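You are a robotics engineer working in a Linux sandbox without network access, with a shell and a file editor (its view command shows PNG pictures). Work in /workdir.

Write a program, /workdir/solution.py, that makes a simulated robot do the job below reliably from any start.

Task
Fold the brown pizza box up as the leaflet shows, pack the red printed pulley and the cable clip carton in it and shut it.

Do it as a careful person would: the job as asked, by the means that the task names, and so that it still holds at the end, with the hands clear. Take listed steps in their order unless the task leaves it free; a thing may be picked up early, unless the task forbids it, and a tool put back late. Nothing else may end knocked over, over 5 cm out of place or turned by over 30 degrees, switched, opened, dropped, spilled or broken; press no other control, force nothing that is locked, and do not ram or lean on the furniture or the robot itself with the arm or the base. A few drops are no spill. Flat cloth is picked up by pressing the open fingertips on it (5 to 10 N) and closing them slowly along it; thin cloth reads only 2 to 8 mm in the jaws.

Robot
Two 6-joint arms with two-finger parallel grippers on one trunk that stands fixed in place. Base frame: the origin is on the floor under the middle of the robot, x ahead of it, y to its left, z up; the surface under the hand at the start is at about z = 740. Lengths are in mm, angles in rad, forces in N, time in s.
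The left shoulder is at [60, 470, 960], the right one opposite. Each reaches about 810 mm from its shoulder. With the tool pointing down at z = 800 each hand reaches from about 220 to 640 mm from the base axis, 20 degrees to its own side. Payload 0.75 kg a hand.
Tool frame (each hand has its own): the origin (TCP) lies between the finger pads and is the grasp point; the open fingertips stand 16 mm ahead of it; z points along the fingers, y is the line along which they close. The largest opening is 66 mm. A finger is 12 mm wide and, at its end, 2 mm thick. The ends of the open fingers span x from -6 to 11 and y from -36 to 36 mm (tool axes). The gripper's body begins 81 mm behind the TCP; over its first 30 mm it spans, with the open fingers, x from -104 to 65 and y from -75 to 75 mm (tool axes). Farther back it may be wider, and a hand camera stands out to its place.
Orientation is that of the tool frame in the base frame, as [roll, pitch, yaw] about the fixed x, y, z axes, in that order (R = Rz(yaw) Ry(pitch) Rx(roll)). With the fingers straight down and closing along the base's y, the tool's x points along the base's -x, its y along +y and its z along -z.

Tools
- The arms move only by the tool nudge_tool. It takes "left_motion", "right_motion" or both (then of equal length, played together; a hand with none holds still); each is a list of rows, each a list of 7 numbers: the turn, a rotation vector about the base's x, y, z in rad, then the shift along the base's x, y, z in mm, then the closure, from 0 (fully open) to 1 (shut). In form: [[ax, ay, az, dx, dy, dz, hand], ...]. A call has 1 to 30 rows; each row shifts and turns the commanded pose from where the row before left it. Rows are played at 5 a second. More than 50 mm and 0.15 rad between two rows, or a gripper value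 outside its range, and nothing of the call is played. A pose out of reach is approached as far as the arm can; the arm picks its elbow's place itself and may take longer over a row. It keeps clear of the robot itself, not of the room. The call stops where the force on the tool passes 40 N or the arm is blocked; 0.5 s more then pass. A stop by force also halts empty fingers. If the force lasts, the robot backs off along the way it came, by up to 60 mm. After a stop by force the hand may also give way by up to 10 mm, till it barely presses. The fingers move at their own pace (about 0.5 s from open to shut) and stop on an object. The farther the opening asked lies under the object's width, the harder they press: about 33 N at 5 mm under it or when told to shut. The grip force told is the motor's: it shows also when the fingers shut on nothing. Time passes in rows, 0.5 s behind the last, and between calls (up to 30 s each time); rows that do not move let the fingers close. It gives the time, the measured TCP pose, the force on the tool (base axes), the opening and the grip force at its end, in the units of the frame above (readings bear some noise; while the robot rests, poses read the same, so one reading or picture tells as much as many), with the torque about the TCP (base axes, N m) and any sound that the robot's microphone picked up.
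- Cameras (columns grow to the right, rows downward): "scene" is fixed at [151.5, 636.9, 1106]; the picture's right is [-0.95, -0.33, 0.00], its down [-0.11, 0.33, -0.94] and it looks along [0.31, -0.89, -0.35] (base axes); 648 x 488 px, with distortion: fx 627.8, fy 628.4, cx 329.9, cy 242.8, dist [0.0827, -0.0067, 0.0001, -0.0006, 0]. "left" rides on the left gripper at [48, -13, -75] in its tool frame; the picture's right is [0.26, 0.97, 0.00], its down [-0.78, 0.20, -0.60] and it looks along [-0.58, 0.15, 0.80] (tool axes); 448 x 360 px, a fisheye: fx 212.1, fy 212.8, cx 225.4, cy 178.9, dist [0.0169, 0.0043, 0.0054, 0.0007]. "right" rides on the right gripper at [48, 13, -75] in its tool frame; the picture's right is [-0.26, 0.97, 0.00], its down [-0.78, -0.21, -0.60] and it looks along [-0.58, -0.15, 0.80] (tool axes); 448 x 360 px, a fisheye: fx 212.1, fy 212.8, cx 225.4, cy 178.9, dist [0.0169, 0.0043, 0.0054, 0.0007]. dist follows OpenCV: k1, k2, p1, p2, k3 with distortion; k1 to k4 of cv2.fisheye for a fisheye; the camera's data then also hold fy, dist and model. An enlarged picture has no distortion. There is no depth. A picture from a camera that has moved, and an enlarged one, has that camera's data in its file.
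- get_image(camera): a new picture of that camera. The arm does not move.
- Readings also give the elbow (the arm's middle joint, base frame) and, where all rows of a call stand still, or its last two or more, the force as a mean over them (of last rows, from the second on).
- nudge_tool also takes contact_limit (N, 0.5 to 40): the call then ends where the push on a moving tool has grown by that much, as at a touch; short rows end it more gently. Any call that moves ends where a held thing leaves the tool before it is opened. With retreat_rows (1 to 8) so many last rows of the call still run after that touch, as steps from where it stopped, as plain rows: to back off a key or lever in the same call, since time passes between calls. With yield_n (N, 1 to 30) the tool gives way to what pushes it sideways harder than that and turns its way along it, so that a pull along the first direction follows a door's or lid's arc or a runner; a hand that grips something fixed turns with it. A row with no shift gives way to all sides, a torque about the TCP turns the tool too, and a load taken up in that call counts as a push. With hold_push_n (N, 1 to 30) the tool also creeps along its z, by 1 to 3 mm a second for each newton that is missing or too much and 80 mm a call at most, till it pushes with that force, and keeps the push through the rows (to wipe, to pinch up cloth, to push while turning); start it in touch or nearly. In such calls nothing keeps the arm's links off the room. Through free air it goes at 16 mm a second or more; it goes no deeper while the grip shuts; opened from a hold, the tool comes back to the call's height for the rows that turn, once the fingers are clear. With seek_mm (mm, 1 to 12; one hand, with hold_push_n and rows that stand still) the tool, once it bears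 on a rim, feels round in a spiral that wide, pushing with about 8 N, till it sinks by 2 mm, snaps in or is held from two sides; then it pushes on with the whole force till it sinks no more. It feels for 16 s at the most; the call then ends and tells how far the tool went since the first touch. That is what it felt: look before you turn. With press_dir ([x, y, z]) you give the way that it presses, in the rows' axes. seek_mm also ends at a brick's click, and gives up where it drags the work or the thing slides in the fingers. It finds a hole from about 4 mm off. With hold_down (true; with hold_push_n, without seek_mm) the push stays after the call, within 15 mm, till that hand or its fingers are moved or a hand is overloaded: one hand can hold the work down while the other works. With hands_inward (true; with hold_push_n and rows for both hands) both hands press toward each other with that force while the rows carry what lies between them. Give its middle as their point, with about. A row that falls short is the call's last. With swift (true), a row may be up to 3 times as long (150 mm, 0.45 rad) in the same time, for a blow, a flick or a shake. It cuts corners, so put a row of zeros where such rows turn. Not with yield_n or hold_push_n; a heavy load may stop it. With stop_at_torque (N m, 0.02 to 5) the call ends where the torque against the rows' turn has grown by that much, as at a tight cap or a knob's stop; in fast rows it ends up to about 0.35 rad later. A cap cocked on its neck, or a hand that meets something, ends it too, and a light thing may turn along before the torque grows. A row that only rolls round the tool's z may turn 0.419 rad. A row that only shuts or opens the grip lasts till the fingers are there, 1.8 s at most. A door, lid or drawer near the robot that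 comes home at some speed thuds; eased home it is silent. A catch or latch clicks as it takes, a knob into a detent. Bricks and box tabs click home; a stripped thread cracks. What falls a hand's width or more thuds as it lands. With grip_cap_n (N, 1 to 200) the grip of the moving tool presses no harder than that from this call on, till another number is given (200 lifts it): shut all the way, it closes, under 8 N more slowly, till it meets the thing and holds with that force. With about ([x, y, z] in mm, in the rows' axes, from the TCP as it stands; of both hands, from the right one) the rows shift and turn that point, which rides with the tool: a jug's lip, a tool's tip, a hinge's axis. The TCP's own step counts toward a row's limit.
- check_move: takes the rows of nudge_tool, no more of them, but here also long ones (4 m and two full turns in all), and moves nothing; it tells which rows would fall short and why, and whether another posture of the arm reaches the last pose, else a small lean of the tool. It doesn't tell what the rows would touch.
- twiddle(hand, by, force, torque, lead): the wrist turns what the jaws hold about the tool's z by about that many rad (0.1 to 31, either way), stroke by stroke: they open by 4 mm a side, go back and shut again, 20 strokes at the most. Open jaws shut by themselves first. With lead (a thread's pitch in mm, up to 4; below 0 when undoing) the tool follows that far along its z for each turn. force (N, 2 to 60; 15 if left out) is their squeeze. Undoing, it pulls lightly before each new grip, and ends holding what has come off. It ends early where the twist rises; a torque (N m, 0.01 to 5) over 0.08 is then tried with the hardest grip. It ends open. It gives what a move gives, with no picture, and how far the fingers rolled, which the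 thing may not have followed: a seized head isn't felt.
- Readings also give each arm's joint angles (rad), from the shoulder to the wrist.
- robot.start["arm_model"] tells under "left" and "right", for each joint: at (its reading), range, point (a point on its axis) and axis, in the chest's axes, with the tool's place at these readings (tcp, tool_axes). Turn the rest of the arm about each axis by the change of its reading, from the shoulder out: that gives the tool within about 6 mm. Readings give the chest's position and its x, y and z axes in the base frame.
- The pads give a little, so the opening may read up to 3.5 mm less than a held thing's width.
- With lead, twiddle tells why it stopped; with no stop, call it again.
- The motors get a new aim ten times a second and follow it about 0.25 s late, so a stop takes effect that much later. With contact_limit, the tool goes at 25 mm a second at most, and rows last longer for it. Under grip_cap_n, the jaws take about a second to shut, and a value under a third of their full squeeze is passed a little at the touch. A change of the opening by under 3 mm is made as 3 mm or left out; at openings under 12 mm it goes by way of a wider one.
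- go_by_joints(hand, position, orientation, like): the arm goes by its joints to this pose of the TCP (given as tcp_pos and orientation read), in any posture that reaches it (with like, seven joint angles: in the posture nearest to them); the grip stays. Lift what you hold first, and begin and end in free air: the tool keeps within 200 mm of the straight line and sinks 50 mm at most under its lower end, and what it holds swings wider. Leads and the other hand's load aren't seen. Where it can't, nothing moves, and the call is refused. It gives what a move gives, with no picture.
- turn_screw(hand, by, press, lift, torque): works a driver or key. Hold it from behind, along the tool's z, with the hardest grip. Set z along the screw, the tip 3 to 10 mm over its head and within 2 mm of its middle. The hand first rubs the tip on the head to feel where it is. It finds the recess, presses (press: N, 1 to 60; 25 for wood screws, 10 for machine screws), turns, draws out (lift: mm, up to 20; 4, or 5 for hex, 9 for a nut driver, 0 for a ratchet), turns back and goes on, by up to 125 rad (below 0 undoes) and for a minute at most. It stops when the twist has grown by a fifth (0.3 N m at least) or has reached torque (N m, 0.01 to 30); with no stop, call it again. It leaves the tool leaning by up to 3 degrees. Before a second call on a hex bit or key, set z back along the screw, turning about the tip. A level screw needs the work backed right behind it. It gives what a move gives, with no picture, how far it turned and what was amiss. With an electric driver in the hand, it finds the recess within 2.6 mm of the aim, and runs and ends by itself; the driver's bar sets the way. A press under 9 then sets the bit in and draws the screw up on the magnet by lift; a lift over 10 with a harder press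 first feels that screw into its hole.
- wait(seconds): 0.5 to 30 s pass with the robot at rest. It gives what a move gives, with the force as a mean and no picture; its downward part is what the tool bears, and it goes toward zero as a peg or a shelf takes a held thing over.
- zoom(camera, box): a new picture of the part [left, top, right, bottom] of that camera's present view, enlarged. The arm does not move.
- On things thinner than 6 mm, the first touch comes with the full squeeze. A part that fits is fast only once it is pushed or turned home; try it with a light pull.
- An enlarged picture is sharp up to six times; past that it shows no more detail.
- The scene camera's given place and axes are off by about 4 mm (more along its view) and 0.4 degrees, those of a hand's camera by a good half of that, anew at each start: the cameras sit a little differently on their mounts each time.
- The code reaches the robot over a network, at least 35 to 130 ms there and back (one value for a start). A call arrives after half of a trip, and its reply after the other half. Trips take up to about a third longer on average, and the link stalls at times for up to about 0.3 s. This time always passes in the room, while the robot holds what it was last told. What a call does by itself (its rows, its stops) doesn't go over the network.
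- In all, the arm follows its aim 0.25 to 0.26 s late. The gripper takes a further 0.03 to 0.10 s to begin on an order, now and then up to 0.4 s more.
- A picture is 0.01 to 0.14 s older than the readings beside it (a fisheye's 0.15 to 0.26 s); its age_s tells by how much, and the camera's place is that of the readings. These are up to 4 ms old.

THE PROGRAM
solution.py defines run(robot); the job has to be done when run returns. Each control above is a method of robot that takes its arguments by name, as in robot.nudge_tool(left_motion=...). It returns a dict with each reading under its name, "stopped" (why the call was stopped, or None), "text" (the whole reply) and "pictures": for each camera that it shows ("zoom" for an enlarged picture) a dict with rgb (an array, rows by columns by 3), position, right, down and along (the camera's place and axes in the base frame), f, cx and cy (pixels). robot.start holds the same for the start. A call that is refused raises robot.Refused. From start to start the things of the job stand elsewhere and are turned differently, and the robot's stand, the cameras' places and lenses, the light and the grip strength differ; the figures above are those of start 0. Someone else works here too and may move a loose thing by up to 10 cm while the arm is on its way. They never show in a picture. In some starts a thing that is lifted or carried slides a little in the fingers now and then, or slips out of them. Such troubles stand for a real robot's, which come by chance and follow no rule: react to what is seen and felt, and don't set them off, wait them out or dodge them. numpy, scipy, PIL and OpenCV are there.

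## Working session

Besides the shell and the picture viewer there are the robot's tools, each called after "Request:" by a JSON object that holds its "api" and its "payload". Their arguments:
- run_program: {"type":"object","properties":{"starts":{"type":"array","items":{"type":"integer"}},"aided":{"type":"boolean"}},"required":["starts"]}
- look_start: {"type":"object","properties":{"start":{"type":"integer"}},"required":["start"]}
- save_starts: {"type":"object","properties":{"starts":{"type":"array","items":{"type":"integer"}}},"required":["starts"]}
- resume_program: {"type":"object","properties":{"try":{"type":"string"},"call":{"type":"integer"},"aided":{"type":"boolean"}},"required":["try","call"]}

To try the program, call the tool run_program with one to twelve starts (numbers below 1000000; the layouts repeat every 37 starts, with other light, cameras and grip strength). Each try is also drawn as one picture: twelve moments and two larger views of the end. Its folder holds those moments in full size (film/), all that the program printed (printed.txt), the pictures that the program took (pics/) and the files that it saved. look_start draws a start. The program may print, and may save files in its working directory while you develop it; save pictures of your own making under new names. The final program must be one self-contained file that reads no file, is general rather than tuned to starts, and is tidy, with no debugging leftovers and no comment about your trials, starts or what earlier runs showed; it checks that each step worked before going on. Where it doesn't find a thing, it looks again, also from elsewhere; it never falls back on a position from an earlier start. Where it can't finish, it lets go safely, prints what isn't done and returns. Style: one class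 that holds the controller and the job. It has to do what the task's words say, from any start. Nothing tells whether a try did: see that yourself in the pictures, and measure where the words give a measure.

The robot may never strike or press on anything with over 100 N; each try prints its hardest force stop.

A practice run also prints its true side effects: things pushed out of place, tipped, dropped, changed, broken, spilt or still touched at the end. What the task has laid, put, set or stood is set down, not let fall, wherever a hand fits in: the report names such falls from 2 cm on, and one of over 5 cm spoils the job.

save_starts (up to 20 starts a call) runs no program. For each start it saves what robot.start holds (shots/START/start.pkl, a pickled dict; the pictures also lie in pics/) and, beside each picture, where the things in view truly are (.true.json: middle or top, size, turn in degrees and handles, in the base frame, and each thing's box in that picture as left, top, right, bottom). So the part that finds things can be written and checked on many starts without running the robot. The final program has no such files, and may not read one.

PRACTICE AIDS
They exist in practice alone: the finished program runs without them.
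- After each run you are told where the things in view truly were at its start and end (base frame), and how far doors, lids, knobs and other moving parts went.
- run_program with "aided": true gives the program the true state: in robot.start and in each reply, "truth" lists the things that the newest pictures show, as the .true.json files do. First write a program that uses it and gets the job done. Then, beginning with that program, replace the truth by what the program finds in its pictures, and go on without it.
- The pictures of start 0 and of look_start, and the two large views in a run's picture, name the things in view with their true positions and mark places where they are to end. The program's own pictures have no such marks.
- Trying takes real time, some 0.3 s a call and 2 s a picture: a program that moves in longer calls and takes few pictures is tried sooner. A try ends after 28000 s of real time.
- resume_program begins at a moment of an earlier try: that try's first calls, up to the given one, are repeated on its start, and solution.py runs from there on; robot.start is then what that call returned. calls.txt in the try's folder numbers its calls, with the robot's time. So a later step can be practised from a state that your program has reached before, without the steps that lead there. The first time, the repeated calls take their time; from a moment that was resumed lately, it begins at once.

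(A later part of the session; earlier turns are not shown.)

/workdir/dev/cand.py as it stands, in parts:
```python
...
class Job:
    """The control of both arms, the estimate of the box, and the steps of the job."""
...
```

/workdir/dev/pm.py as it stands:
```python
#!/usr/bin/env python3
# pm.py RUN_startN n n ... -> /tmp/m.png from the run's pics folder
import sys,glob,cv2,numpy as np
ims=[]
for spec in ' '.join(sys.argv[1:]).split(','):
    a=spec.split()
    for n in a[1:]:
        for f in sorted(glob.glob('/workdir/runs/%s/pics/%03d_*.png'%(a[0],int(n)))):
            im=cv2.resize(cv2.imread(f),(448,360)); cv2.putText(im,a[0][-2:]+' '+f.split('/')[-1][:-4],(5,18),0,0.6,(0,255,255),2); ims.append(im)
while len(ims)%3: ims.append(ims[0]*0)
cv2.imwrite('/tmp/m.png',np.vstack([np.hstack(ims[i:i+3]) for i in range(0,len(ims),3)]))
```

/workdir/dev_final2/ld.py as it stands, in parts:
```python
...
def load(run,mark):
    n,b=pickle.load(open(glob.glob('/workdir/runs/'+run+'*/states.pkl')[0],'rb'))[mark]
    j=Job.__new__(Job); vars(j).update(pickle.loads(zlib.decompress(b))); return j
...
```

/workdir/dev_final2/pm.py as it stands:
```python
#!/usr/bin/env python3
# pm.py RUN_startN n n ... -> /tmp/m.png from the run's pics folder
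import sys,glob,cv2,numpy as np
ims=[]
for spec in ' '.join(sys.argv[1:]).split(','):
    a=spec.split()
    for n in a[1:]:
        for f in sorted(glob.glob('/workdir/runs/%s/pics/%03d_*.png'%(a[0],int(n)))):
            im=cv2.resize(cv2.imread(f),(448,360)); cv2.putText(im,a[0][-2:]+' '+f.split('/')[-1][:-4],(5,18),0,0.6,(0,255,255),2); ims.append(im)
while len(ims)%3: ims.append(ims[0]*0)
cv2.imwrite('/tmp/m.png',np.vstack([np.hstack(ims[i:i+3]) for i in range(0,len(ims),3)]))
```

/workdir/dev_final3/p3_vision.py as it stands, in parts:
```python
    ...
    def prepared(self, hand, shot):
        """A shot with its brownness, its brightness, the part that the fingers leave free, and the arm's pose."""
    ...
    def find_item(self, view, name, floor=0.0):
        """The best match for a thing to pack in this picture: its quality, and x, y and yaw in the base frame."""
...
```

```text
truly, at the end (base frame, mm): brown pizza box wall top middle [381.0, 156.0, 791.0], turned to 81.9 degrees (shut 90.0, open 0.0); brown pizza box back wall middle [385.0, -15.0, 766.0], turned to 87.7 degrees (shut 90.0, open 0.0); brown pizza box lid flap middle [381.0, 148.0, 772.0], turned to 87.8 degrees (shut 90.0, open 0.0); brown pizza box front wall middle [381.0, 160.0, 766.0], turned to 89.5 degrees (shut 90.0, open 0.0); brown pizza box inner wall middle [381.0, 153.0, 767.0], turned to 97.2 degrees (shut 90.0, open 0.0); brown pizza box lid middle [383.0, 66.0, 791.0], turned to 91.9 degrees (shut 90.0, open 0.0); brown pizza box left side middle [465.0, 75.0, 766.0], turned to 89.2 degrees (shut 90.0, open 0.0); brown pizza box right lid wing middle [310.0, 67.0, 772.0], turned to 101.3 degrees (shut 90.0, open 0.0); brown pizza box right side middle [301.0, 71.0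, 766.0], turned to 89.2 degrees (shut 90.0, open 0.0); red scrap tray middle [455.0, 395.0, 754.0], turned -90.0 degrees; white carrying handle middle [275.0, -445.0, 790.0], turned 0.0 degrees; grey handle holder middle [275.0, -445.0, 750.0], turned -90.0 degrees; black thumb nut middle [440.0, 538.0, 804.0], turned -90.0 degrees; teal caddy middle [445.0, -491.0, 757.0], turned -90.0 degrees; big white gear middle [440.0, 600.0, 808.0], turned -90.0 degrees; green bearing cover middle [440.0, 600.0, 791.0], turned -90.0 degrees
truly, parts that move: brown pizza box back wall turns from 90 (shut) to 0 (open) degrees: -0 at the start, -0.3 to 90.7 on the way, 87.7 at the end; brown pizza box left back ear turns from 90 (shut) to 0 (open) degrees: 0 at the start, -1.2 to 159.8 on the way, 92.2 at the end; brown pizza box lid turns from 90 (shut) to 0 (open) degrees: 0 at the start, -0.6 to 91.9 on the way, 91.9 at the end; brown pizza box right back ear turns from 90 (shut) to 0 (open) degrees: 0 at the start, -9.5 to 157.7 on the way, 92.2 at the end; brown pizza box left lid wing turns from 90 (shut) to 0 (open) degrees: 0 at the start, 0 to 169.5 on the way, 100.5 at the end; brown pizza box left side turns from 90 (shut) to 0 (open) degrees: 0 at the start, 0 to 134.9 on the way, 89.2 at the end; brown pizza box right lid wing turns from 90 (shut) to 0 (open) degrees: 0 at the start, 0 to 170.6 on the way, 101.3 at the end; brown pizza box inner wall turns from 90 (shut) to 0 (open) degrees: 0 at the start, 0 to 100.4 on the way, 97.2 at the end
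The box is folded, packed and shut.

start 71: the program ran to its end; ended at 682 s after 411 calls; force stops 0; side effects: none; picture: runs/087_start71/film.png
truly, at the start (base frame, mm): brown pizza box middle [372.0, 25.0, 741.0], turned 179.0 degrees; red printed pulley middle [580.0, 9.0, 748.0], turned -146.0 degrees; brown pizza box inside top [372.0, 23.0, 743.0], turned 179.0 degrees; cable clip carton middle [587.0, -130.0, 748.0], turned -113.0 degrees; brown pizza box front wall middle [374.0, 136.0, 741.0], turned to -0.0 degrees (shut 90.0, open 0.0); brown pizza box wall top middle [375.0, 164.0, 741.0], turned to -0.0 degrees (shut 90.0, open 0.0); brown pizza box inner wall middle [375.0, 191.0, 741.0], turned to 0.0 degrees (shut 90.0, open 0.0); brown pizza box left front ear middle [480.0, 135.0, 741.0], turned to -0.0 degrees (shut 90.0, open 0.0); brown pizza box right front ear middle [268.0, 139.0, 741.0], turned to -0.0 degrees (shut 90.0, open 0.0); brown pizza box left side middle [478.0, 22.0, 741.0], turned to 0.0 degrees (shut 90.0, open 0.0); brown pizza box right side middle [265.0, 27.0, 741.0], turned to 0.0 degrees (shut 90.0, open 0.0); red scrap tray middle [455.0, 345.0, 754.0], turned -90.0 degrees; brown pizza box back wall middle [369.0, -87.0, 741.0], turned to -0.0 degrees (shut 90.0, open 0.0); brown pizza box left back ear middle [475.0, -88.0, 741.0], turned to 0.0 degrees (shut 90.0, open 0.0); brown pizza box right back ear middle [263.0, -84.0, 741.0], turned to 0.0 degrees (shut 90.0, open 0.0); brown pizza box right lid wing middle [271.0, -194.0, 741.0], turned to 0.0 degrees (shut 90.0, open 0.0)
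truly, at the end (base frame, mm): brown pizza box middle [374.0, 76.0, 741.0], turned -179.0 degrees; brown pizza box inside top [374.0, 74.0, 743.0], turned -179.0 degrees; brown pizza box wall top middle [373.0, 159.0, 791.0], turned to 82.7 degrees (shut 90.0, open 0.0); brown pizza box back wall middle [375.0, -12.0, 766.0], turned to 87.5 degrees (shut 90.0, open 0.0); brown pizza box front wall middle [373.0, 163.0, 766.0], turned to 89.5 degrees (shut 90.0, open 0.0); brown pizza box lid flap middle [373.0, 151.0, 770.0], turned to 87.1 degrees (shut 90.0, open 0.0); brown pizza box inner wall middle [373.0, 156.0, 767.0], turned to 96.4 degrees (shut 90.0, open 0.0); brown pizza box lid middle [374.0, 69.0, 790.0], turned to 92.5 degrees (shut 90.0, open 0.0); red scrap tray middle [455.0, 345.0, 754.0], turned -90.0 degrees; brown pizza box left side middle [456.0, 77.0, 766.0], turned to 89.2 degrees (shut 90.0, open 0.0); brown pizza box right lid wing middle [301.0, 71.0, 772.0], turned to 102.0 degrees (shut 90.0, open 0.0); brown pizza box right side middle [292.0, 75.0, 766.0], turned to 89.2 degrees (shut 90.0, open 0.0); black thumb nut middle [440.0, 488.0, 804.0], turned -90.0 degrees; white carrying handle middle [275.0, -495.0, 790.0], turned 0.0 degrees; big white gear middle [440.0, 550.0, 808.0], turned -90.0 degrees; grey handle holder middle [275.0, -495.0, 750.0], turned -90.0 degrees
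truly, parts that move: brown pizza box front wall turns from 90 (shut) to 0 (open) degrees: -0 at the start, -0.5 to 90.5 on the way, 89.5 at the end; brown pizza box wall top turns from 90 (shut) to 0 (open) degrees: -0 at the start, -0 to 97.4 on the way, 82.7 at the end; brown pizza box inner wall turns from 90 (shut) to 0 (open) degrees: 0 at the start, 0 to 99.6 on the way, 96.4 at the end; brown pizza box left front ear turns from 90 (shut) to 0 (open) degrees: -0 at the start, -2.7 to 139.5 on the way, 89.6 at the end; brown pizza box right front ear turns from 90 (shut) to 0 (open) degrees: -0 at the start, -8.6 to 138.4 on the way, 89.6 at the end; brown pizza box left side turns from 90 (shut) to 0 (open) degrees: 0 at the start, 0 to 135.8 on the way, 89.2 at the end; brown pizza box right side turns from 90 (shut) to 0 (open) degrees: 0 at the start, 0 to 138.7 on the way, 89.2 at the end; brown pizza box back wall turns from 90 (shut) to 0 (open) degrees: -0 at the start, -0.1 to 90.7 on the way, 87.5 at the end
The box is folded, packed and shut.

start 72: the program ran to its end; ended at 686 s after 421 calls; force stops 0; side effects: none; picture: runs/087_start72/film.png
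truly, at the start (base frame, mm): brown pizza box middle [345.0, 67.0, 741.0], turned -176.0 degrees; red printed pulley middle [608.0, 54.0, 748.0], turned 65.0 degrees; brown pizza box inside top [345.0, 65.0, 743.0], turned -176.0 degrees; cable clip carton middle [556.0, -80.0, 748.0], turned -155.0 degrees; brown pizza box front wall middle [336.0, 178.0, 741.0], turned to -0.0 degrees (shut 90.0, open 0.0); brown pizza box wall top middle [334.0, 205.0, 741.0], turned to -0.0 degrees (shut 90.0, open 0.0); brown pizza box inner wall middle [332.0, 233.0, 741.0], turned to 0.0 degrees (shut 90.0, open 0.0); brown pizza box left front ear middle [442.0, 187.0, 741.0], turned to -0.0 degrees (shut 90.0, open 0.0); brown pizza box left side middle [451.0, 75.0, 741.0], turned to 0.0 degrees (shut 90.0, open 0.0); brown pizza box right front ear middle [231.0, 171.0, 741.0], turned to -0.0 degrees (shut 90.0, open 0.0); brown pizza box back wall middle [353.0, -44.0, 741.0], turned to -0.0 degrees (shut 90.0, open 0.0); brown pizza box lid middle [361.0, -150.0, 741.0], turned to 0.0 degrees (shut 90.0, open 0.0); brown pizza box right lid wing middle [265.0, -160.0, 741.0], turned to 0.0 degrees (shut 90.0, open 0.0); brown pizza box right back ear middle [247.0, -52.0, 741.0], turned to 0.0 degrees (shut 90.0, open 0.0); red scrap tray middle [455.0, 345.0, 754.0], turned -90.0 degrees; brown pizza box right side middle [239.0, 59.0, 741.0], turned to 0.0 degrees (shut 90.0, open 0.0)
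truly, at the end (base frame, mm): brown pizza box wall top middle [373.0, 156.0, 791.0], turned to 82.4 degrees (shut 90.0, open 0.0); brown pizza box back wall middle [370.0, -15.0, 766.0], turned to 87.5 degrees (shut 90.0, open 0.0); brown pizza box front wall middle [373.0, 159.0, 766.0], turned to 89.5 degrees (shut 90.0, open 0.0); brown pizza box lid flap middle [373.0, 147.0, 771.0], turned to 87.3 degrees (shut 90.0, open 0.0); brown pizza box inner wall middle [373.0, 152.0, 767.0], turned to 96.7 degrees (shut 90.0, open 0.0); brown pizza box lid middle [371.0, 65.0, 791.0], turned to 92.3 degrees (shut 90.0, open 0.0); red scrap tray middle [455.0, 345.0, 754.0], turned -90.0 degrees; brown pizza box left side middle [453.0, 71.0, 766.0], turned to 89.2 degrees (shut 90.0, open 0.0); brown pizza box right lid wing middle [298.0, 70.0, 772.0], turned to 102.2 degrees (shut 90.0, open 0.0); brown pizza box right side middle [289.0, 74.0, 766.0], turned to 89.2 degrees (shut 90.0, open 0.0); black thumb nut middle [440.0, 488.0, 804.0], turned -90.0 degrees; white carrying handle middle [275.0, -495.0, 790.0], turned 0.0 degrees; grey handle holder middle [275.0, -495.0, 750.0], turned -90.0 degrees; big white gear middle [440.0, 550.0, 808.0], turned -90.0 degrees; green bearing cover middle [440.0, 550.0, 791.0], turned -90.0 degrees; new drive shaft middle [440.0, 550.0, 790.0], turned -90.0 degrees
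truly, parts that move: brown pizza box front wall turns from 90 (shut) to 0 (open) degrees: -0 at the start, -2.2 to 90.5 on the way, 89.5 at the end; brown pizza box wall top turns from 90 (shut) to 0 (open) degrees: -0 at the start, -0 to 97.2 on the way, 82.4 at the end; brown pizza box inner wall turns from 90 (shut) to 0 (open) degrees: 0 at the start, 0 to 100.7 on the way, 96.7 at the end; brown pizza box left front ear turns from 90 (shut) to 0 (open) degrees: -0 at the start, -5.1 to 139.1 on the way, 89.6 at the end; brown pizza box left side turns from 90 (shut) to 0 (open) degrees: 0 at the start, 0 to 137 on the way, 89.2 at the end; brown pizza box right front ear turns from 90 (shut) to 0 (open) degrees: -0 at the start, -6.4 to 138.2 on the way, 89.6 at the end; brown pizza box back wall turns from 90 (shut) to 0 (open) degrees: -0 at the start, -0.7 to 90.6 on the way, 87.5 at the end; brown pizza box lid turns from 90 (shut) to 0 (open) degrees: 0 at the start, -1.3 to 92.3 on the way, 92.3 at the end
The box is folded, packed and shut.

start 73: the program ran to its end; ended at 673 s after 427 calls; force stops 0; side effects: none; picture: runs/087_start73/film.png
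truly, at the start (base frame, mm): brown pizza box middle [362.0, -8.0, 741.0], turned -165.0 degrees; red printed pulley middle [537.0, 145.0, 748.0], turned -156.0 degrees; brown pizza box inside top [363.0, -9.0, 743.0], turned -165.0 degrees; cable clip carton middle [579.0, -31.0, 748.0], turned 86.0 degrees; brown pizza box right back ear middle [288.0, -142.0, 741.0], turned to 0.0 degrees (shut 90.0, open 0.0); brown pizza box back wall middle [391.0, -115.0, 741.0], turned to -0.0 degrees (shut 90.0, open 0.0); clogged drive shaft middle [455.0, 720.0, 779.0], turned -90.0 degrees; brown pizza box right side middle [260.0, -35.0, 741.0], turned to 0.0 degrees (shut 90.0, open 0.0); orange shaft holder middle [455.0, 720.0, 747.0], turned -90.0 degrees; big white gear middle [440.0, 550.0, 808.0], turned -90.0 degrees; brown pizza box right lid wing middle [326.0, -246.0, 741.0], turned to 0.0 degrees (shut 90.0, open 0.0); brown pizza box lid middle [418.0, -218.0, 741.0], turned to 0.0 degrees (shut 90.0, open 0.0); green bearing cover middle [440.0, 550.0, 791.0], turned -90.0 degrees; brown pizza box left back ear middle [493.0, -87.0, 741.0], turned to 0.0 degrees (shut 90.0, open 0.0); new drive shaft middle [440.0, 550.0, 790.0], turned -90.0 degrees; brown pizza box left side middle [465.0, 20.0, 741.0], turned to 0.0 degrees (shut 90.0, open 0.0)
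truly, at the end (base frame, mm): brown pizza box inside top [383.0, 69.0, 743.0], turned -180.0 degrees; brown pizza box wall top middle [382.0, 154.0, 791.0], turned to 82.5 degrees (shut 90.0, open 0.0); brown pizza box back wall middle [384.0, -17.0, 766.0], turned to 87.7 degrees (shut 90.0, open 0.0); brown pizza box front wall middle [382.0, 157.0, 766.0], turned to 89.5 degrees (shut 90.0, open 0.0); brown pizza box lid flap middle [382.0, 146.0, 769.0], turned to 87.1 degrees (shut 90.0, open 0.0); brown pizza box inner wall middle [382.0, 150.0, 767.0], turned to 96.6 degrees (shut 90.0, open 0.0); brown pizza box right back ear middle [329.0, -13.0, 766.0], turned to 89.9 degrees (shut 90.0, open 0.0); brown pizza box lid middle [383.0, 63.0, 790.0], turned to 92.6 degrees (shut 90.0, open 0.0); red scrap tray middle [455.0, 345.0, 754.0], turned -90.0 degrees; brown pizza box left side middle [465.0, 71.0, 766.0], turned to 89.3 degrees (shut 90.0, open 0.0); brown pizza box right lid wing middle [309.0, 66.0, 771.0], turned to 100.6 degrees (shut 90.0, open 0.0); brown pizza box right side middle [301.0, 70.0, 766.0], turned to 89.3 degrees (shut 90.0, open 0.0); black thumb nut middle [440.0, 488.0, 804.0], turned -90.0 degrees; white carrying handle middle [275.0, -495.0, 790.0], turned 0.0 degrees; big white gear middle [440.0, 550.0, 808.0], turned -90.0 degrees; grey handle holder middle [275.0, -495.0, 750.0], turned -90.0 degrees
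truly, parts that move: brown pizza box right back ear turns from 90 (shut) to 0 (open) degrees: 0 at the start, -7.3 to 155.4 on the way, 89.9 at the end; brown pizza box back wall turns from 90 (shut) to 0 (open) degrees: -0 at the start, -0.3 to 90.6 on the way, 87.7 at the end; brown pizza box right side turns from 90 (shut) to 0 (open) degrees: 0 at the start, 0 to 138.1 on the way, 89.3 at the end; brown pizza box right lid wing turns from 90 (shut) to 0 (open) degrees: 0 at the start, 0 to 169.9 on the way, 100.6 at the end; brown pizza box lid turns from 90 (shut) to 0 (open) degrees: 0 at the start, -0.6 to 92.6 on the way, 92.6 at the end; brown pizza box left back ear turns from 90 (shut) to 0 (open) degrees: 0 at the start, -2.2 to 161.9 on the way, 89.9 at the end; brown pizza box left side turns from 90 (shut) to 0 (open) degrees: 0 at the start, 0 to 135.5 on the way, 89.3 at the end; brown pizza box inner wall turns from 90 (shut) to 0 (open) degrees: 0 at the start, 0 to 100.2 on the way, 96.6 at the end
The box is folded, packed and shut.

start 90: the program ran to its end; ended at 1097 s after 774 calls; force stops 0; side effects: cable clip carton was let fall 3 cm into its place; picture: runs/087_start90/film.png
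truly, at the start (base frame, mm): brown pizza box middle [378.0, -7.0, 741.0], turned 173.0 degrees; red printed pulley middle [574.0, 167.0, 748.0], turned 20.0 degrees; brown pizza box inside top [378.0, -8.0, 743.0], turned 173.0 degrees; cable clip carton middle [568.0, -115.0, 748.0], turned 158.0 degrees; brown pizza box back wall middle [365.0, -117.0, 741.0], turned to -0.0 degrees (shut 90.0, open 0.0); brown pizza box right back ear middle [260.0, -104.0, 741.0], turned to 0.0 degrees (shut 90.0, open 0.0); brown pizza box lid middle [352.0, -222.0, 741.0], turned to 0.0 degrees (shut 90.0, open 0.0); brown pizza box right lid wing middle [256.0, -214.0, 741.0], turned to 0.0 degrees (shut 90.0, open 0.0); brown pizza box right front ear middle [287.0, 118.0, 741.0], turned to -0.0 degrees (shut 90.0, open 0.0); brown pizza box wall top middle [395.0, 132.0, 741.0], turned to -0.0 degrees (shut 90.0, open 0.0); brown pizza box front wall middle [392.0, 104.0, 741.0], turned to -0.0 degrees (shut 90.0, open 0.0); brown pizza box inner wall middle [398.0, 159.0, 741.0], turned to 0.0 degrees (shut 90.0, open 0.0); brown pizza box left back ear middle [470.0, -129.0, 741.0], turned to 0.0 degrees (shut 90.0, open 0.0); brown pizza box left lid wing middle [447.0, -237.0, 741.0], turned to 0.0 degrees (shut 90.0, open 0.0); brown pizza box right side middle [273.0, 6.0, 741.0], turned to 0.0 degrees (shut 90.0, open 0.0); brown pizza box lid flap middle [340.0, -323.0, 741.0], turned to 0.0 degrees (shut 90.0, open 0.0)
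truly, at the end (base frame, mm): brown pizza box middle [341.0, 3.0, 741.0], turned 91.0 degrees; red printed pulley middle [363.0, 7.0, 751.0], turned 19.0 degrees; brown pizza box inside top [340.0, 3.0, 743.0], turned 91.0 degrees; cable clip carton middle [279.0, 0.0, 765.0], turned 93.0 degrees; red scrap tray middle [455.0, 345.0, 754.0], turned -90.0 degrees; brown pizza box wall top middle [425.0, 4.0, 791.0], turned to 81.9 degrees (shut 90.0, open 0.0); brown pizza box right side middle [340.0, 84.0, 766.0], turned to 91.5 degrees (shut 90.0, open 0.0); brown pizza box left side middle [342.0, -78.0, 766.0], turned to 91.5 degrees (shut 90.0, open 0.0); brown pizza box front wall middle [428.0, 4.0, 766.0], turned to 89.5 degrees (shut 90.0, open 0.0); brown pizza box inner wall middle [421.0, 4.0, 767.0], turned to 97.2 degrees (shut 90.0, open 0.0); brown pizza box right back ear middle [257.0, 55.0, 765.0], turned to 88.8 degrees (shut 90.0, open 0.0); brown pizza box left back ear middle [259.0, -51.0, 765.0], turned to 91.9 degrees (shut 90.0, open 0.0); black thumb nut middle [440.0, 488.0, 804.0], turned -90.0 degrees; leaflet middle [755.0, -13.0, 873.0], turned -92.0 degrees; brown pizza box left lid wing middle [186.0, -72.0, 854.0], turned to 100.9 degrees (shut 90.0, open 0.0); brown pizza box back wall middle [236.0, 2.0, 758.0], turned to 40.7 degrees (shut 90.0, open 0.0)
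truly, parts that move: brown pizza box back wall turns from 90 (shut) to 0 (open) degrees: -0 at the start, -0.1 to 90.6 on the way, 40.7 at the end; brown pizza box right back ear turns from 90 (shut) to 0 (open) degrees: 0 at the start, -11.4 to 154.2 on the way, 88.8 at the end; brown pizza box lid turns from 90 (shut) to 0 (open) degrees: 0 at the start, -1.1 to 35.3 on the way, 14.9 at the end; brown pizza box right lid wing turns from 90 (shut) to 0 (open) degrees: 0 at the start, 0 to 172 on the way, 102.3 at the end; brown pizza box right front ear turns from 90 (shut) to 0 (open) degrees: -0 at the start, -11.5 to 137.2 on the way, 89.6 at the end; brown pizza box wall top turns from 90 (shut) to 0 (open) degrees: -0 at the start, -0 to 96.8 on the way, 81.9 at the end; brown pizza box front wall turns from 90 (shut) to 0 (open) degrees: -0 at the start, -1 to 90.5 on the way, 89.5 at the end; brown pizza box inner wall turns from 90 (shut) to 0 (open) degrees: 0 at the start, 0 to 100.1 on the way, 97.2 at the end
Trouble in trying to pack the carton: stopped in row 5 (right hand): the held thing left the tool; the commanded pose is now the measured one
Trouble in trying to pack the carton: the carton can't be taken
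Trouble in trying to pack the carton: the carton can't be taken
Trouble in trying to pack the carton: the carton is nowhere to be seen
Trouble in trying to pack the carton: the carton is nowhere to be seen
Not done: pack the carton, shut the lid

start 91: the program ran to its end; ended at 683 s after 423 calls; force stops 0; side effects: none; picture: runs/087_start91/film.png
truly, at the start (base frame, mm): brown pizza box middle [317.0, -13.0, 741.0], turned -157.0 degrees; red printed pulley middle [581.0, -8.0, 748.0], turned 87.0 degrees; brown pizza box inside top [317.0, -14.0, 743.0], turned -157.0 degrees; cable clip carton middle [585.0, 87.0, 748.0], turned -57.0 degrees; brown pizza box back wall middle [360.0, -115.0, 741.0], turned to -0.0 degrees (shut 90.0, open 0.0); brown pizza box right back ear middle [262.0, -156.0, 741.0], turned to 0.0 degrees (shut 90.0, open 0.0); brown pizza box left front ear middle [370.0, 132.0, 741.0], turned to -0.0 degrees (shut 90.0, open 0.0); brown pizza box left back ear middle [457.0, -73.0, 741.0], turned to 0.0 degrees (shut 90.0, open 0.0); brown pizza box inner wall middle [252.0, 141.0, 741.0], turned to 0.0 degrees (shut 90.0, open 0.0); brown pizza box wall top middle [262.0, 116.0, 741.0], turned to -0.0 degrees (shut 90.0, open 0.0); brown pizza box lid middle [401.0, -213.0, 741.0], turned to 0.0 degrees (shut 90.0, open 0.0); brown pizza box front wall middle [273.0, 90.0, 741.0], turned to -0.0 degrees (shut 90.0, open 0.0); brown pizza box right side middle [219.0, -54.0, 741.0], turned to 0.0 degrees (shut 90.0, open 0.0); brown pizza box left side middle [414.0, 29.0, 741.0], turned to 0.0 degrees (shut 90.0, open 0.0); brown pizza box right lid wing middle [314.0, -253.0, 741.0], turned to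 0.0 degrees (shut 90.0, open 0.0); brown pizza box left lid wing middle [491.0, -178.0, 741.0], turned to 0.0 degrees (shut 90.0, open 0.0)
truly, at the end (base frame, mm): brown pizza box middle [375.0, 76.0, 741.0], turned -180.0 degrees; brown pizza box inside top [375.0, 74.0, 743.0], turned -180.0 degrees; brown pizza box wall top middle [374.0, 160.0, 791.0], turned to 82.6 degrees (shut 90.0, open 0.0); brown pizza box back wall middle [375.0, -12.0, 766.0], turned to 87.6 degrees (shut 90.0, open 0.0); brown pizza box front wall middle [374.0, 163.0, 766.0], turned to 89.5 degrees (shut 90.0, open 0.0); brown pizza box right back ear middle [321.0, -7.0, 766.0], turned to 90.5 degrees (shut 90.0, open 0.0); brown pizza box lid flap middle [374.0, 151.0, 771.0], turned to 87.4 degrees (shut 90.0, open 0.0); brown pizza box inner wall middle [374.0, 156.0, 767.0], turned to 96.5 degrees (shut 90.0, open 0.0); brown pizza box lid middle [375.0, 69.0, 791.0], turned to 92.3 degrees (shut 90.0, open 0.0); red scrap tray middle [455.0, 345.0, 754.0], turned -90.0 degrees; brown pizza box right lid wing middle [302.0, 72.0, 772.0], turned to 102.1 degrees (shut 90.0, open 0.0); brown pizza box left side middle [457.0, 76.0, 766.0], turned to 89.3 degrees (shut 90.0, open 0.0); brown pizza box right side middle [293.0, 76.0, 766.0], turned to 89.3 degrees (shut 90.0, open 0.0); black thumb nut middle [440.0, 488.0, 804.0], turned -90.0 degrees; white carrying handle middle [275.0, -495.0, 790.0], turned 0.0 degrees; big white gear middle [440.0, 550.0, 808.0], turned -90.0 degrees
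truly, parts that move: brown pizza box back wall turns from 90 (shut) to 0 (open) degrees: -0 at the start, -0.3 to 90.7 on the way, 87.6 at the end; brown pizza box right back ear turns from 90 (shut) to 0 (open) degrees: 0 at the start, -6.9 to 161.1 on the way, 90.5 at the end; brown pizza box left front ear turns from 90 (shut) to 0 (open) degrees: -0 at the start, -3.9 to 139.2 on the way, 89.6 at the end; brown pizza box left back ear turns from 90 (shut) to 0 (open) degrees: 0 at the start, -3.8 to 158.6 on the way, 90.6 at the end; brown pizza box inner wall turns from 90 (shut) to 0 (open) degrees: 0 at the start, 0 to 100.2 on the way, 96.5 at the end; brown pizza box wall top turns from 90 (shut) to 0 (open) degrees: -0 at the start, -0 to 97.7 on the way, 82.6 at the end; brown pizza box lid turns from 90 (shut) to 0 (open) degrees: 0 at the start, -1.2 to 92.3 on the way, 92.3 at the end; brown pizza box front wall turns from 90 (shut) to 0 (open) degrees: -0 at the start, -0.2 to 90.5 on the way, 89.5 at the end
The box is folded, packed and shut.

start 94: the program ran to its end; ended at 688 s after 420 calls; force stops 0; side effects: none; picture: runs/087_start94/film.png
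truly, at the start (base frame, mm): brown pizza box middle [359.0, -18.0, 741.0], turned 158.0 degrees; red printed pulley middle [576.0, 35.0, 748.0], turned -116.0 degrees; brown pizza box inside top [359.0, -20.0, 743.0], turned 158.0 degrees; cable clip carton middle [514.0, -199.0, 748.0], turned 158.0 degrees; brown pizza box right front ear middle [303.0, 126.0, 741.0], turned to -0.0 degrees (shut 90.0, open 0.0); brown pizza box back wall middle [318.0, -121.0, 741.0], turned to -0.0 degrees (shut 90.0, open 0.0); brown pizza box front wall middle [401.0, 85.0, 741.0], turned to -0.0 degrees (shut 90.0, open 0.0); brown pizza box wall top middle [411.0, 111.0, 741.0], turned to -0.0 degrees (shut 90.0, open 0.0); brown pizza box inner wall middle [421.0, 137.0, 741.0], turned to 0.0 degrees (shut 90.0, open 0.0); brown pizza box lid middle [278.0, -220.0, 741.0], turned to 0.0 degrees (shut 90.0, open 0.0); brown pizza box left back ear middle [417.0, -160.0, 741.0], turned to 0.0 degrees (shut 90.0, open 0.0); brown pizza box right side middle [261.0, 22.0, 741.0], turned to 0.0 degrees (shut 90.0, open 0.0); brown pizza box left lid wing middle [366.0, -258.0, 741.0], turned to 0.0 degrees (shut 90.0, open 0.0); brown pizza box right back ear middle [220.0, -81.0, 741.0], turned to 0.0 degrees (shut 90.0, open 0.0); brown pizza box right lid wing middle [188.0, -187.0, 741.0], turned to 0.0 degrees (shut 90.0, open 0.0); brown pizza box left side middle [458.0, -58.0, 741.0], turned to 0.0 degrees (shut 90.0, open 0.0)
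truly, at the end (base frame, mm): brown pizza box middle [374.0, 72.0, 741.0], turned 180.0 degrees; brown pizza box inside top [374.0, 70.0, 743.0], turned 180.0 degrees; brown pizza box wall top middle [374.0, 155.0, 791.0], turned to 82.0 degrees (shut 90.0, open 0.0); brown pizza box back wall middle [373.0, -16.0, 766.0], turned to 87.6 degrees (shut 90.0, open 0.0); brown pizza box front wall middle [374.0, 159.0, 766.0], turned to 89.5 degrees (shut 90.0, open 0.0); brown pizza box lid flap middle [374.0, 147.0, 770.0], turned to 87.2 degrees (shut 90.0, open 0.0); brown pizza box inner wall middle [374.0, 152.0, 767.0], turned to 97.0 degrees (shut 90.0, open 0.0); red scrap tray middle [455.0, 295.0, 754.0], turned -90.0 degrees; brown pizza box lid middle [374.0, 65.0, 790.0], turned to 92.5 degrees (shut 90.0, open 0.0); black thumb nut middle [440.0, 438.0, 804.0], turned -90.0 degrees; brown pizza box left side middle [456.0, 71.0, 766.0], turned to 89.3 degrees (shut 90.0, open 0.0); brown pizza box right lid wing middle [301.0, 69.0, 772.0], turned to 102.4 degrees (shut 90.0, open 0.0); brown pizza box right side middle [292.0, 72.0, 766.0], turned to 89.3 degrees (shut 90.0, open 0.0); big white gear middle [440.0, 500.0, 808.0], turned -90.0 degrees; green bearing cover middle [440.0, 500.0, 791.0], turned -90.0 degrees; white carrying handle middle [275.0, -545.0, 790.0], turned 0.0 degrees
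truly, parts that move: brown pizza box right front ear turns from 90 (shut) to 0 (open) degrees: -0 at the start, -11 to 136.8 on the way, 89.6 at the end; brown pizza box back wall turns from 90 (shut) to 0 (open) degrees: -0 at the start, -0.8 to 90.7 on the way, 87.6 at the end; brown pizza box front wall turns from 90 (shut) to 0 (open) degrees: -0 at the start, -2 to 90.5 on the way, 89.5 at the end; brown pizza box wall top turns from 90 (shut) to 0 (open) degrees: -0 at the start, -0.3 to 97 on the way, 82 at the end; brown pizza box inner wall turns from 90 (shut) to 0 (open) degrees: 0 at the start, -0.1 to 100.7 on the way, 97 at the end; brown pizza box lid turns from 90 (shut) to 0 (open) degrees: 0 at the start, -1.3 to 92.5 on the way, 92.5 at the end; brown pizza box left back ear turns from 90 (shut) to 0 (open) degrees: 0 at the start, -1.7 to 159.5 on the way, 91.3 at the end; brown pizza box right side turns from 90 (shut) to 0 (open) degrees: 0 at the start, 0 to 139.8 on the way, 89.3 at the end
The box is folded, packed and shut.

start 95: the program ran to its end; ended at 643 s after 413 calls; force stops 0; side effects: none; picture: runs/087_start95/film.png
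truly, at the start (base frame, mm): brown pizza box middle [387.0, 104.0, 741.0], turned 172.0 degrees; red printed pulley middle [593.0, -46.0, 748.0], turned -91.0 degrees; brown pizza box inside top [387.0, 103.0, 743.0], turned 172.0 degrees; cable clip carton middle [551.0, -188.0, 748.0], turned -151.0 degrees; orange dusting brush middle [287.0, -765.0, 782.0], turned -90.0 degrees; red oil bottle middle [287.0, -700.0, 784.0], turned -90.0 degrees; purple bed glue middle [287.0, -635.0, 787.0], turned -90.0 degrees; bed cleaner bottle middle [350.0, -590.0, 789.0], turned -90.0 degrees; brown pizza box right side middle [282.0, 118.0, 741.0], turned to 0.0 degrees (shut 90.0, open 0.0); brown pizza box right front ear middle [297.0, 230.0, 741.0], turned to -0.0 degrees (shut 90.0, open 0.0); brown pizza box front wall middle [402.0, 215.0, 741.0], turned to -0.0 degrees (shut 90.0, open 0.0); brown pizza box wall top middle [406.0, 242.0, 741.0], turned to -0.0 degrees (shut 90.0, open 0.0); brown pizza box right back ear middle [268.0, 9.0, 741.0], turned to 0.0 degrees (shut 90.0, open 0.0); brown pizza box back wall middle [373.0, -6.0, 741.0], turned to -0.0 degrees (shut 90.0, open 0.0); brown pizza box inner wall middle [410.0, 269.0, 741.0], turned to 0.0 degrees (shut 90.0, open 0.0); brown pizza box left side middle [493.0, 90.0, 741.0], turned to 0.0 degrees (shut 90.0, open 0.0)
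truly, at the end (base frame, mm): brown pizza box inside top [377.0, 80.0, 743.0], turned -179.0 degrees; brown pizza box wall top middle [376.0, 165.0, 791.0], turned to 82.9 degrees (shut 90.0, open 0.0); brown pizza box back wall middle [378.0, -6.0, 766.0], turned to 87.7 degrees (shut 90.0, open 0.0); brown pizza box front wall middle [376.0, 168.0, 766.0], turned to 89.5 degrees (shut 90.0, open 0.0); brown pizza box inner wall middle [376.0, 161.0, 767.0], turned to 96.2 degrees (shut 90.0, open 0.0); brown pizza box lid flap middle [376.0, 157.0, 768.0], turned to 86.5 degrees (shut 90.0, open 0.0); brown pizza box lid middle [377.0, 75.0, 789.0], turned to 93.3 degrees (shut 90.0, open 0.0); brown pizza box left side middle [459.0, 82.0, 766.0], turned to 89.4 degrees (shut 90.0, open 0.0); brown pizza box right lid wing middle [304.0, 77.0, 770.0], turned to 102.3 degrees (shut 90.0, open 0.0); brown pizza box right side middle [295.0, 81.0, 766.0], turned to 89.4 degrees (shut 90.0, open 0.0); red scrap tray middle [505.0, 395.0, 754.0], turned -90.0 degrees; white carrying handle middle [325.0, -445.0, 790.0], turned 0.0 degrees; grey handle holder middle [325.0, -445.0, 750.0], turned -90.0 degrees; black thumb nut middle [490.0, 538.0, 804.0], turned -90.0 degrees; teal caddy middle [495.0, -491.0, 757.0], turned -90.0 degrees; big white gear middle [490.0, 600.0, 808.0], turned -90.0 degrees
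truly, parts that move: brown pizza box right side turns from 90 (shut) to 0 (open) degrees: 0 at the start, 0 to 140.6 on the way, 89.4 at the end; brown pizza box right front ear turns from 90 (shut) to 0 (open) degrees: -0 at the start, -12.6 to 133.8 on the way, 89.6 at the end; brown pizza box front wall turns from 90 (shut) to 0 (open) degrees: -0 at the start, -0 to 90.5 on the way, 89.5 at the end; brown pizza box wall top turns from 90 (shut) to 0 (open) degrees: -0 at the start, -0 to 97.4 on the way, 82.9 at the end; brown pizza box right back ear turns from 90 (shut) to 0 (open) degrees: 0 at the start, -12.6 to 163.7 on the way, 91 at the end; brown pizza box back wall turns from 90 (shut) to 0 (open) degrees: -0 at the start, -0.2 to 90.7 on the way, 87.7 at the end; brown pizza box inner wall turns from 90 (shut) to 0 (open) degrees: 0 at the start, 0 to 99.8 on the way, 96.2 at the end; brown pizza box left side turns from 90 (shut) to 0 (open) degrees: 0 at the start, 0 to 136 on the way, 89.4 at the end
The box is folded, packed and shut.
```

```bash
cd /workdir; ls runs/087_start69/pics | grep png | head -12 | tr '\n' ' '; a=$(ls runs/087_start69/pics | grep -E '_(left|right).png' | sed -n 3,5p | cut -d_ -f1 | tr '\n' ' '); b=$(ls runs/087_start90/pics | grep -E '_(left|right).png' | awk -F_ '$1>405 && $1<470' | cut -d_ -f1 | head -6 | tr '\n' ' '); python3 dev/pm.py "087_start69 $a, 087_start90 $b"; grep -n "def judge" -A32 dev/p3_vision.py; grep -n "def locate\|def candidates\|def rough" -A28 dev/p3_vision.py | head -70; grep -n "    def " dev/p3_vision.py
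```

```text
000_left.png 000_right.png 000_scene.png 003_left.png 004_right.png 008_left.png 009_right.png 012_left.png 013_right.png 020_left.png 021_right.png 025_left.png 269:    def judge(self, views, guesses, yaws=()):
270-        """Adopt the guess of crease angles that fits the pictures best and return its index. With yaws, search anew."""
271-        before, outcomes = (self.state, self.spread), []
272-        for guess in guesses:
273-            self.state, self.spread = before[0].copy(), before[1].copy()
274-            self.expect(guess, 8)
275-            self.loosen(slice(0, 3), [3, 3, 1.5])
276-            if len(yaws):
277-                self.find_box(views, yaws)
278-            shares = [self.fit_box(view, 28 if len(yaws) else 20) for view in views]
279-            strayed = max((abs(self.angle(panel) - angle) for panel, angle in guess.items()), default=0)
280-            merit = np.mean(shares) + 2 * self.coverage(views)(self.state[:3]) - (strayed / 50) ** 2
281-            outcomes.append((max(shares) > GOOD_FIT, merit, self.state, self.spread))
282-        best = max(range(len(outcomes)), key=lambda index: outcomes[index][:2])
283-        if not outcomes[best][0]:
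284-            self.state, self.spread = before
285-            raise Trouble("the box does not look as expected")
286-        self.state, self.spread = outcomes[best][2:]
287-        return best
288-
289-    def read_crease(self, view, panel, low, high):
290-        """A crease's angle, measured anew if the picture shows the panel's edges clearly."""
291-        angle, clarity = self.gauge(view, panel, np.arange(low, high, 2.0))
292-        if clarity > 0.22:
293-            self.expect({panel: angle}, 3)
294-        return self.angle(panel)
295-
296-    def item_evidence(self, view, item):
297-        """Where a picture shows a thing's colour (1) or another one (-1), and where it shows card."""
298-        balanced = view.rgb / np.median(view.rgb[view.rgb[..., 2] >= np.percentile(view.rgb[..., 2], 85)], 0)
299-        tint = np.log(balanced[..., item.channel] / np.delete(balanced, item.channel, 2).max(2))
300-        glare = np.interp(balanced[..., item.channel], [0.85, 1.0], [1.0, 2.0])
301-        colour = np.clip((cv2.GaussianBlur(tint * glare, (0, 0), 0.7) - item.levels[0]) / np.ptp(item.levels), 0, 1)
4:    def start_estimate(self):
9:    def joint_offsets(self, hand):
12:    def box_frame(self, state=None):
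16:    def angle(self, panel):
19:    def loosen(self, indices, sigmas):
24:    def expect(self, angles, sigma):
31:    def folded(self, state=None, **angles):
40:    def picture(self, hand):
47:    def prepared(self, hand, shot):
61:    def without_edging(self, view):
69:    def camera(self, view, state=None):
75:    def box_to_camera(self, view, state=None):
78:    def in_camera(self, view, names, points, state):
85:    def rings(self, state=None, heights=(0, CARD)):
90:    def box_mask(self, view, state=None):
95:    def silhouette(self, view, state):
100:        def pixels_of(places):
119:    def fit(self, view, reaches, measure):
146:    def fit_box(self, view, reach=12):
148:        def measure(state, reach):
160:    def gauge(self, view, panel, angles):
181:    def fit_fingers(self, view):
193:        def pixels_of(points, state):
196:        def measure(state, reach):
207:    def from_above(self, view, image, height, low, high, cell):
213:    def table_tint(self, view):
219:    def coverage(self, views):
228:        def score(place):
235:    def find_box(self, views, yaws):
239:        def score(place):
246:    def measure_room(self, views):
261:    def look(self, hand, reach=12):
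269:    def judge(self, views, guesses, yaws=()):
289:    def read_crease(self, view, panel, low, high):
296:    def item_evidence(self, view, item):
306:    def match_item(self, view, item, top, middle, images):
314:        def drawn(outline, place, depth=0.0):
319:        def masks_at(place):
327:        def place_of(guess):
330:        def score(guess):
341:    def find_item(self, view, name, floor=0.0):
```

View /tmp/m.png

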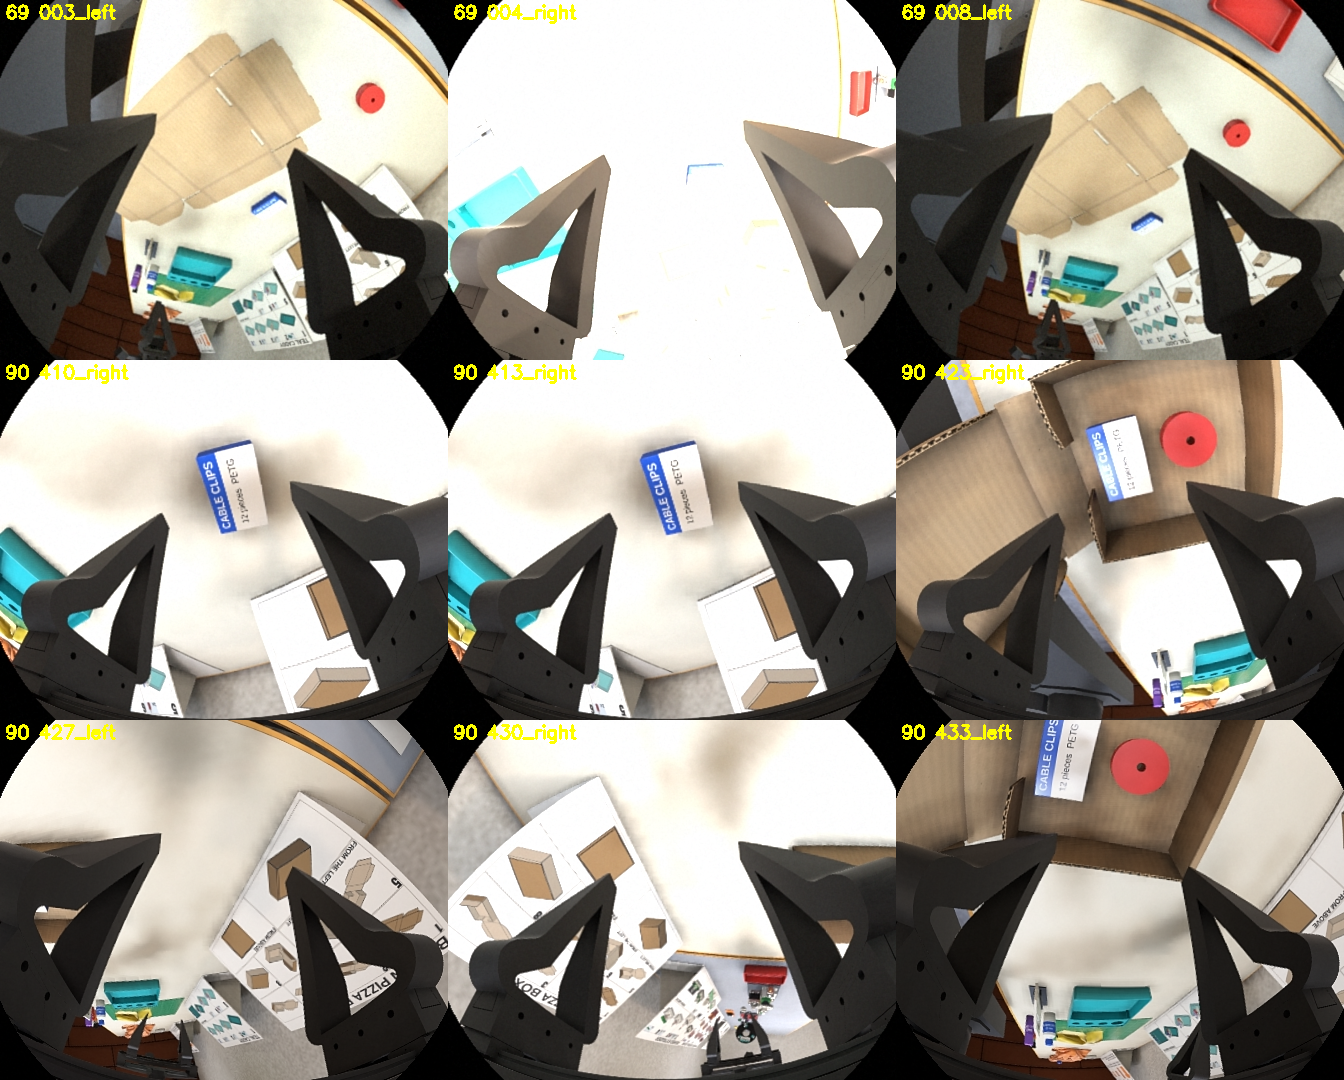

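```bash
cd /workdir/dev; cat > t41.py <<'EOF'
import glob,json,pickle,cv2,numpy as np
from types import SimpleNamespace
import cand as S
st=pickle.load(open(sorted(glob.glob('/workdir/shots/*/start.pkl'))[0],'rb'))
for f in [g for g in sorted(glob.glob('/workdir/runs/087_start90/pics/*_[lr]*.json')) if 'true' not in g and 420<int(g.split('/')[-1][:3])<462]:
    d=json.load(open(f)); hand=f[:-5].split('_')[-1]
    job=S.Job(SimpleNamespace(start=st)); job.room=SimpleNamespace(left=340,right=-400,near=200)
    v=job.prepared(hand,{**st['pictures'][hand],**d,'rgb':cv2.imread(f[:-5]+'.png')[...,::-1]})
    print(f[-14:],d['position'],job.find_item(v,'carton',2.6),round(job.find_item(v,'carton',d['position'][2]-835)[0],2))
print([round(float((cv2.imread(f).min(2)>250).mean()),2) for f in sorted(glob.glob('/workdir/runs/087_start69/pics/*_right.png'))])
EOF
python3 t41.py; sed -n 296,340p p3_vision.py
```

```text
423_right.json [310.5, 47.0, 934.0] (0.0, None) 0.33
/427_left.json [467.7, 248.5, 976.0] (0.0, None) 0.21
430_right.json [468.5, -248.7, 973.0] (0.0, None) 0.0
/433_left.json [311.3, 18.0, 936.6] (np.float64(0.5380048004993989), array([297.01286588,   0.88913611, 183.        ])) 0.38
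437_right.json [312.6, -17.6, 937.8] (np.float64(0.6181054294444097), array([297.2460733 ,   1.78534031, 180.        ])) 0.0
442_right.json [244.7, -64.2, 896.6] (np.float64(0.8306398439621118), array([297.44368601,   2.38225256, 180.        ])) 0.2
449_right.json [351.3, 70.9, 906.9] (np.float64(0.3310741208753435), array([332.57586164,   4.29585793, 178.5       ])) 0.36
452_right.json [342.7, 72.9, 902.9] (np.float64(0.660840623988202), array([332.20364953,   4.17852542, 178.5       ])) 0.35
[0.63, 0.66, 0.66, 0.66, 0.66, 0.67, 0.65, 0.67, 0.67, 0.64, 0.66, 0.66, 0.65, 0.66, 0.67, 0.64]
    def item_evidence(self, view, item):
        """Where a picture shows a thing's colour (1) or another one (-1), and where it shows card."""
        balanced = view.rgb / np.median(view.rgb[view.rgb[..., 2] >= np.percentile(view.rgb[..., 2], 85)], 0)
        tint = np.log(balanced[..., item.channel] / np.delete(balanced, item.channel, 2).max(2))
        glare = np.interp(balanced[..., item.channel], [0.85, 1.0], [1.0, 2.0])
        colour = np.clip((cv2.GaussianBlur(tint * glare, (0, 0), 0.7) - item.levels[0]) / np.ptp(item.levels), 0, 1)
        colour = colour * (balanced.max(2) > 0.2)
        card = (np.log(balanced[..., 0] / balanced[..., 2]) > 0.22) * view.usable
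        return (colour - (1 - colour) * view.usable).astype(np.float32), card

    def match_item(self, view, item, top, middle, images):
        """Fit a thing with its top at this height to the evidence near a place: the fit's quality and place."""
        corner, eye = middle - 90, self.camera(view)[:3, 3]
        colour, card, light = (self.from_above(view, image, top, corner, corner + 179.5, 1) for image in images)
        colour = cv2.morphologyEx(colour, cv2.MORPH_CLOSE, np.ones((5, 5)))
        lettering = np.clip(cv2.morphologyEx(light, cv2.MORPH_BLACKHAT, np.ones((7, 7))), 0, 0.2) * (colour < -0.9)
        label = 2 * lettering - 0.3 * card

        def drawn(outline, place, depth=0.0):
            points = laid(outline, place)
            points = points + (eye[:2] - points) * depth / (eye[2] - TABLE - top + depth)
            return np.round((points - corner)[:, ::-1] * 16).astype(np.int32)

        def masks_at(place):
            mask = np.zeros(colour.shape, np.uint8)
            body = cv2.convexHull(np.r_[drawn(item.outline, place), drawn(item.outline, place, ITEM_HEIGHT)])
            cv2.fillConvexPoly(mask, body, 1, shift=4)
            if item.label:
                cv2.fillConvexPoly(mask, drawn(item.label, place), 2, shift=4)
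            return mask == 1, mask == 2

        def place_of(guess):
            return np.r_[laid(guess[:2], (*middle, guess[2])), guess[2]]

        def score(guess):
            coloured, white = masks_at(place_of(guess))
            return colour[coloured].sum() + label[white].sum()

        starts = [(-10, 0, yaw) for yaw in range(0, 360, 30)] if item.label else [(0, 0, 0)]
        steps = np.array([1, 1, 1.5 if item.label else 0])
        place = place_of(max((climb(score, start, steps, (8, 4, 2, 1, 0.5)) for start in starts), key=score))
        mask = masks_at(place)[0]
        around = (cv2.dilate(mask.astype(np.uint8), np.ones((25, 25))) > 0) & ~mask
        return np.clip(colour[mask], 0, 1).sum() / max(1, mask.sum() + ((colour[around] + 1) / 2).sum()), place
```

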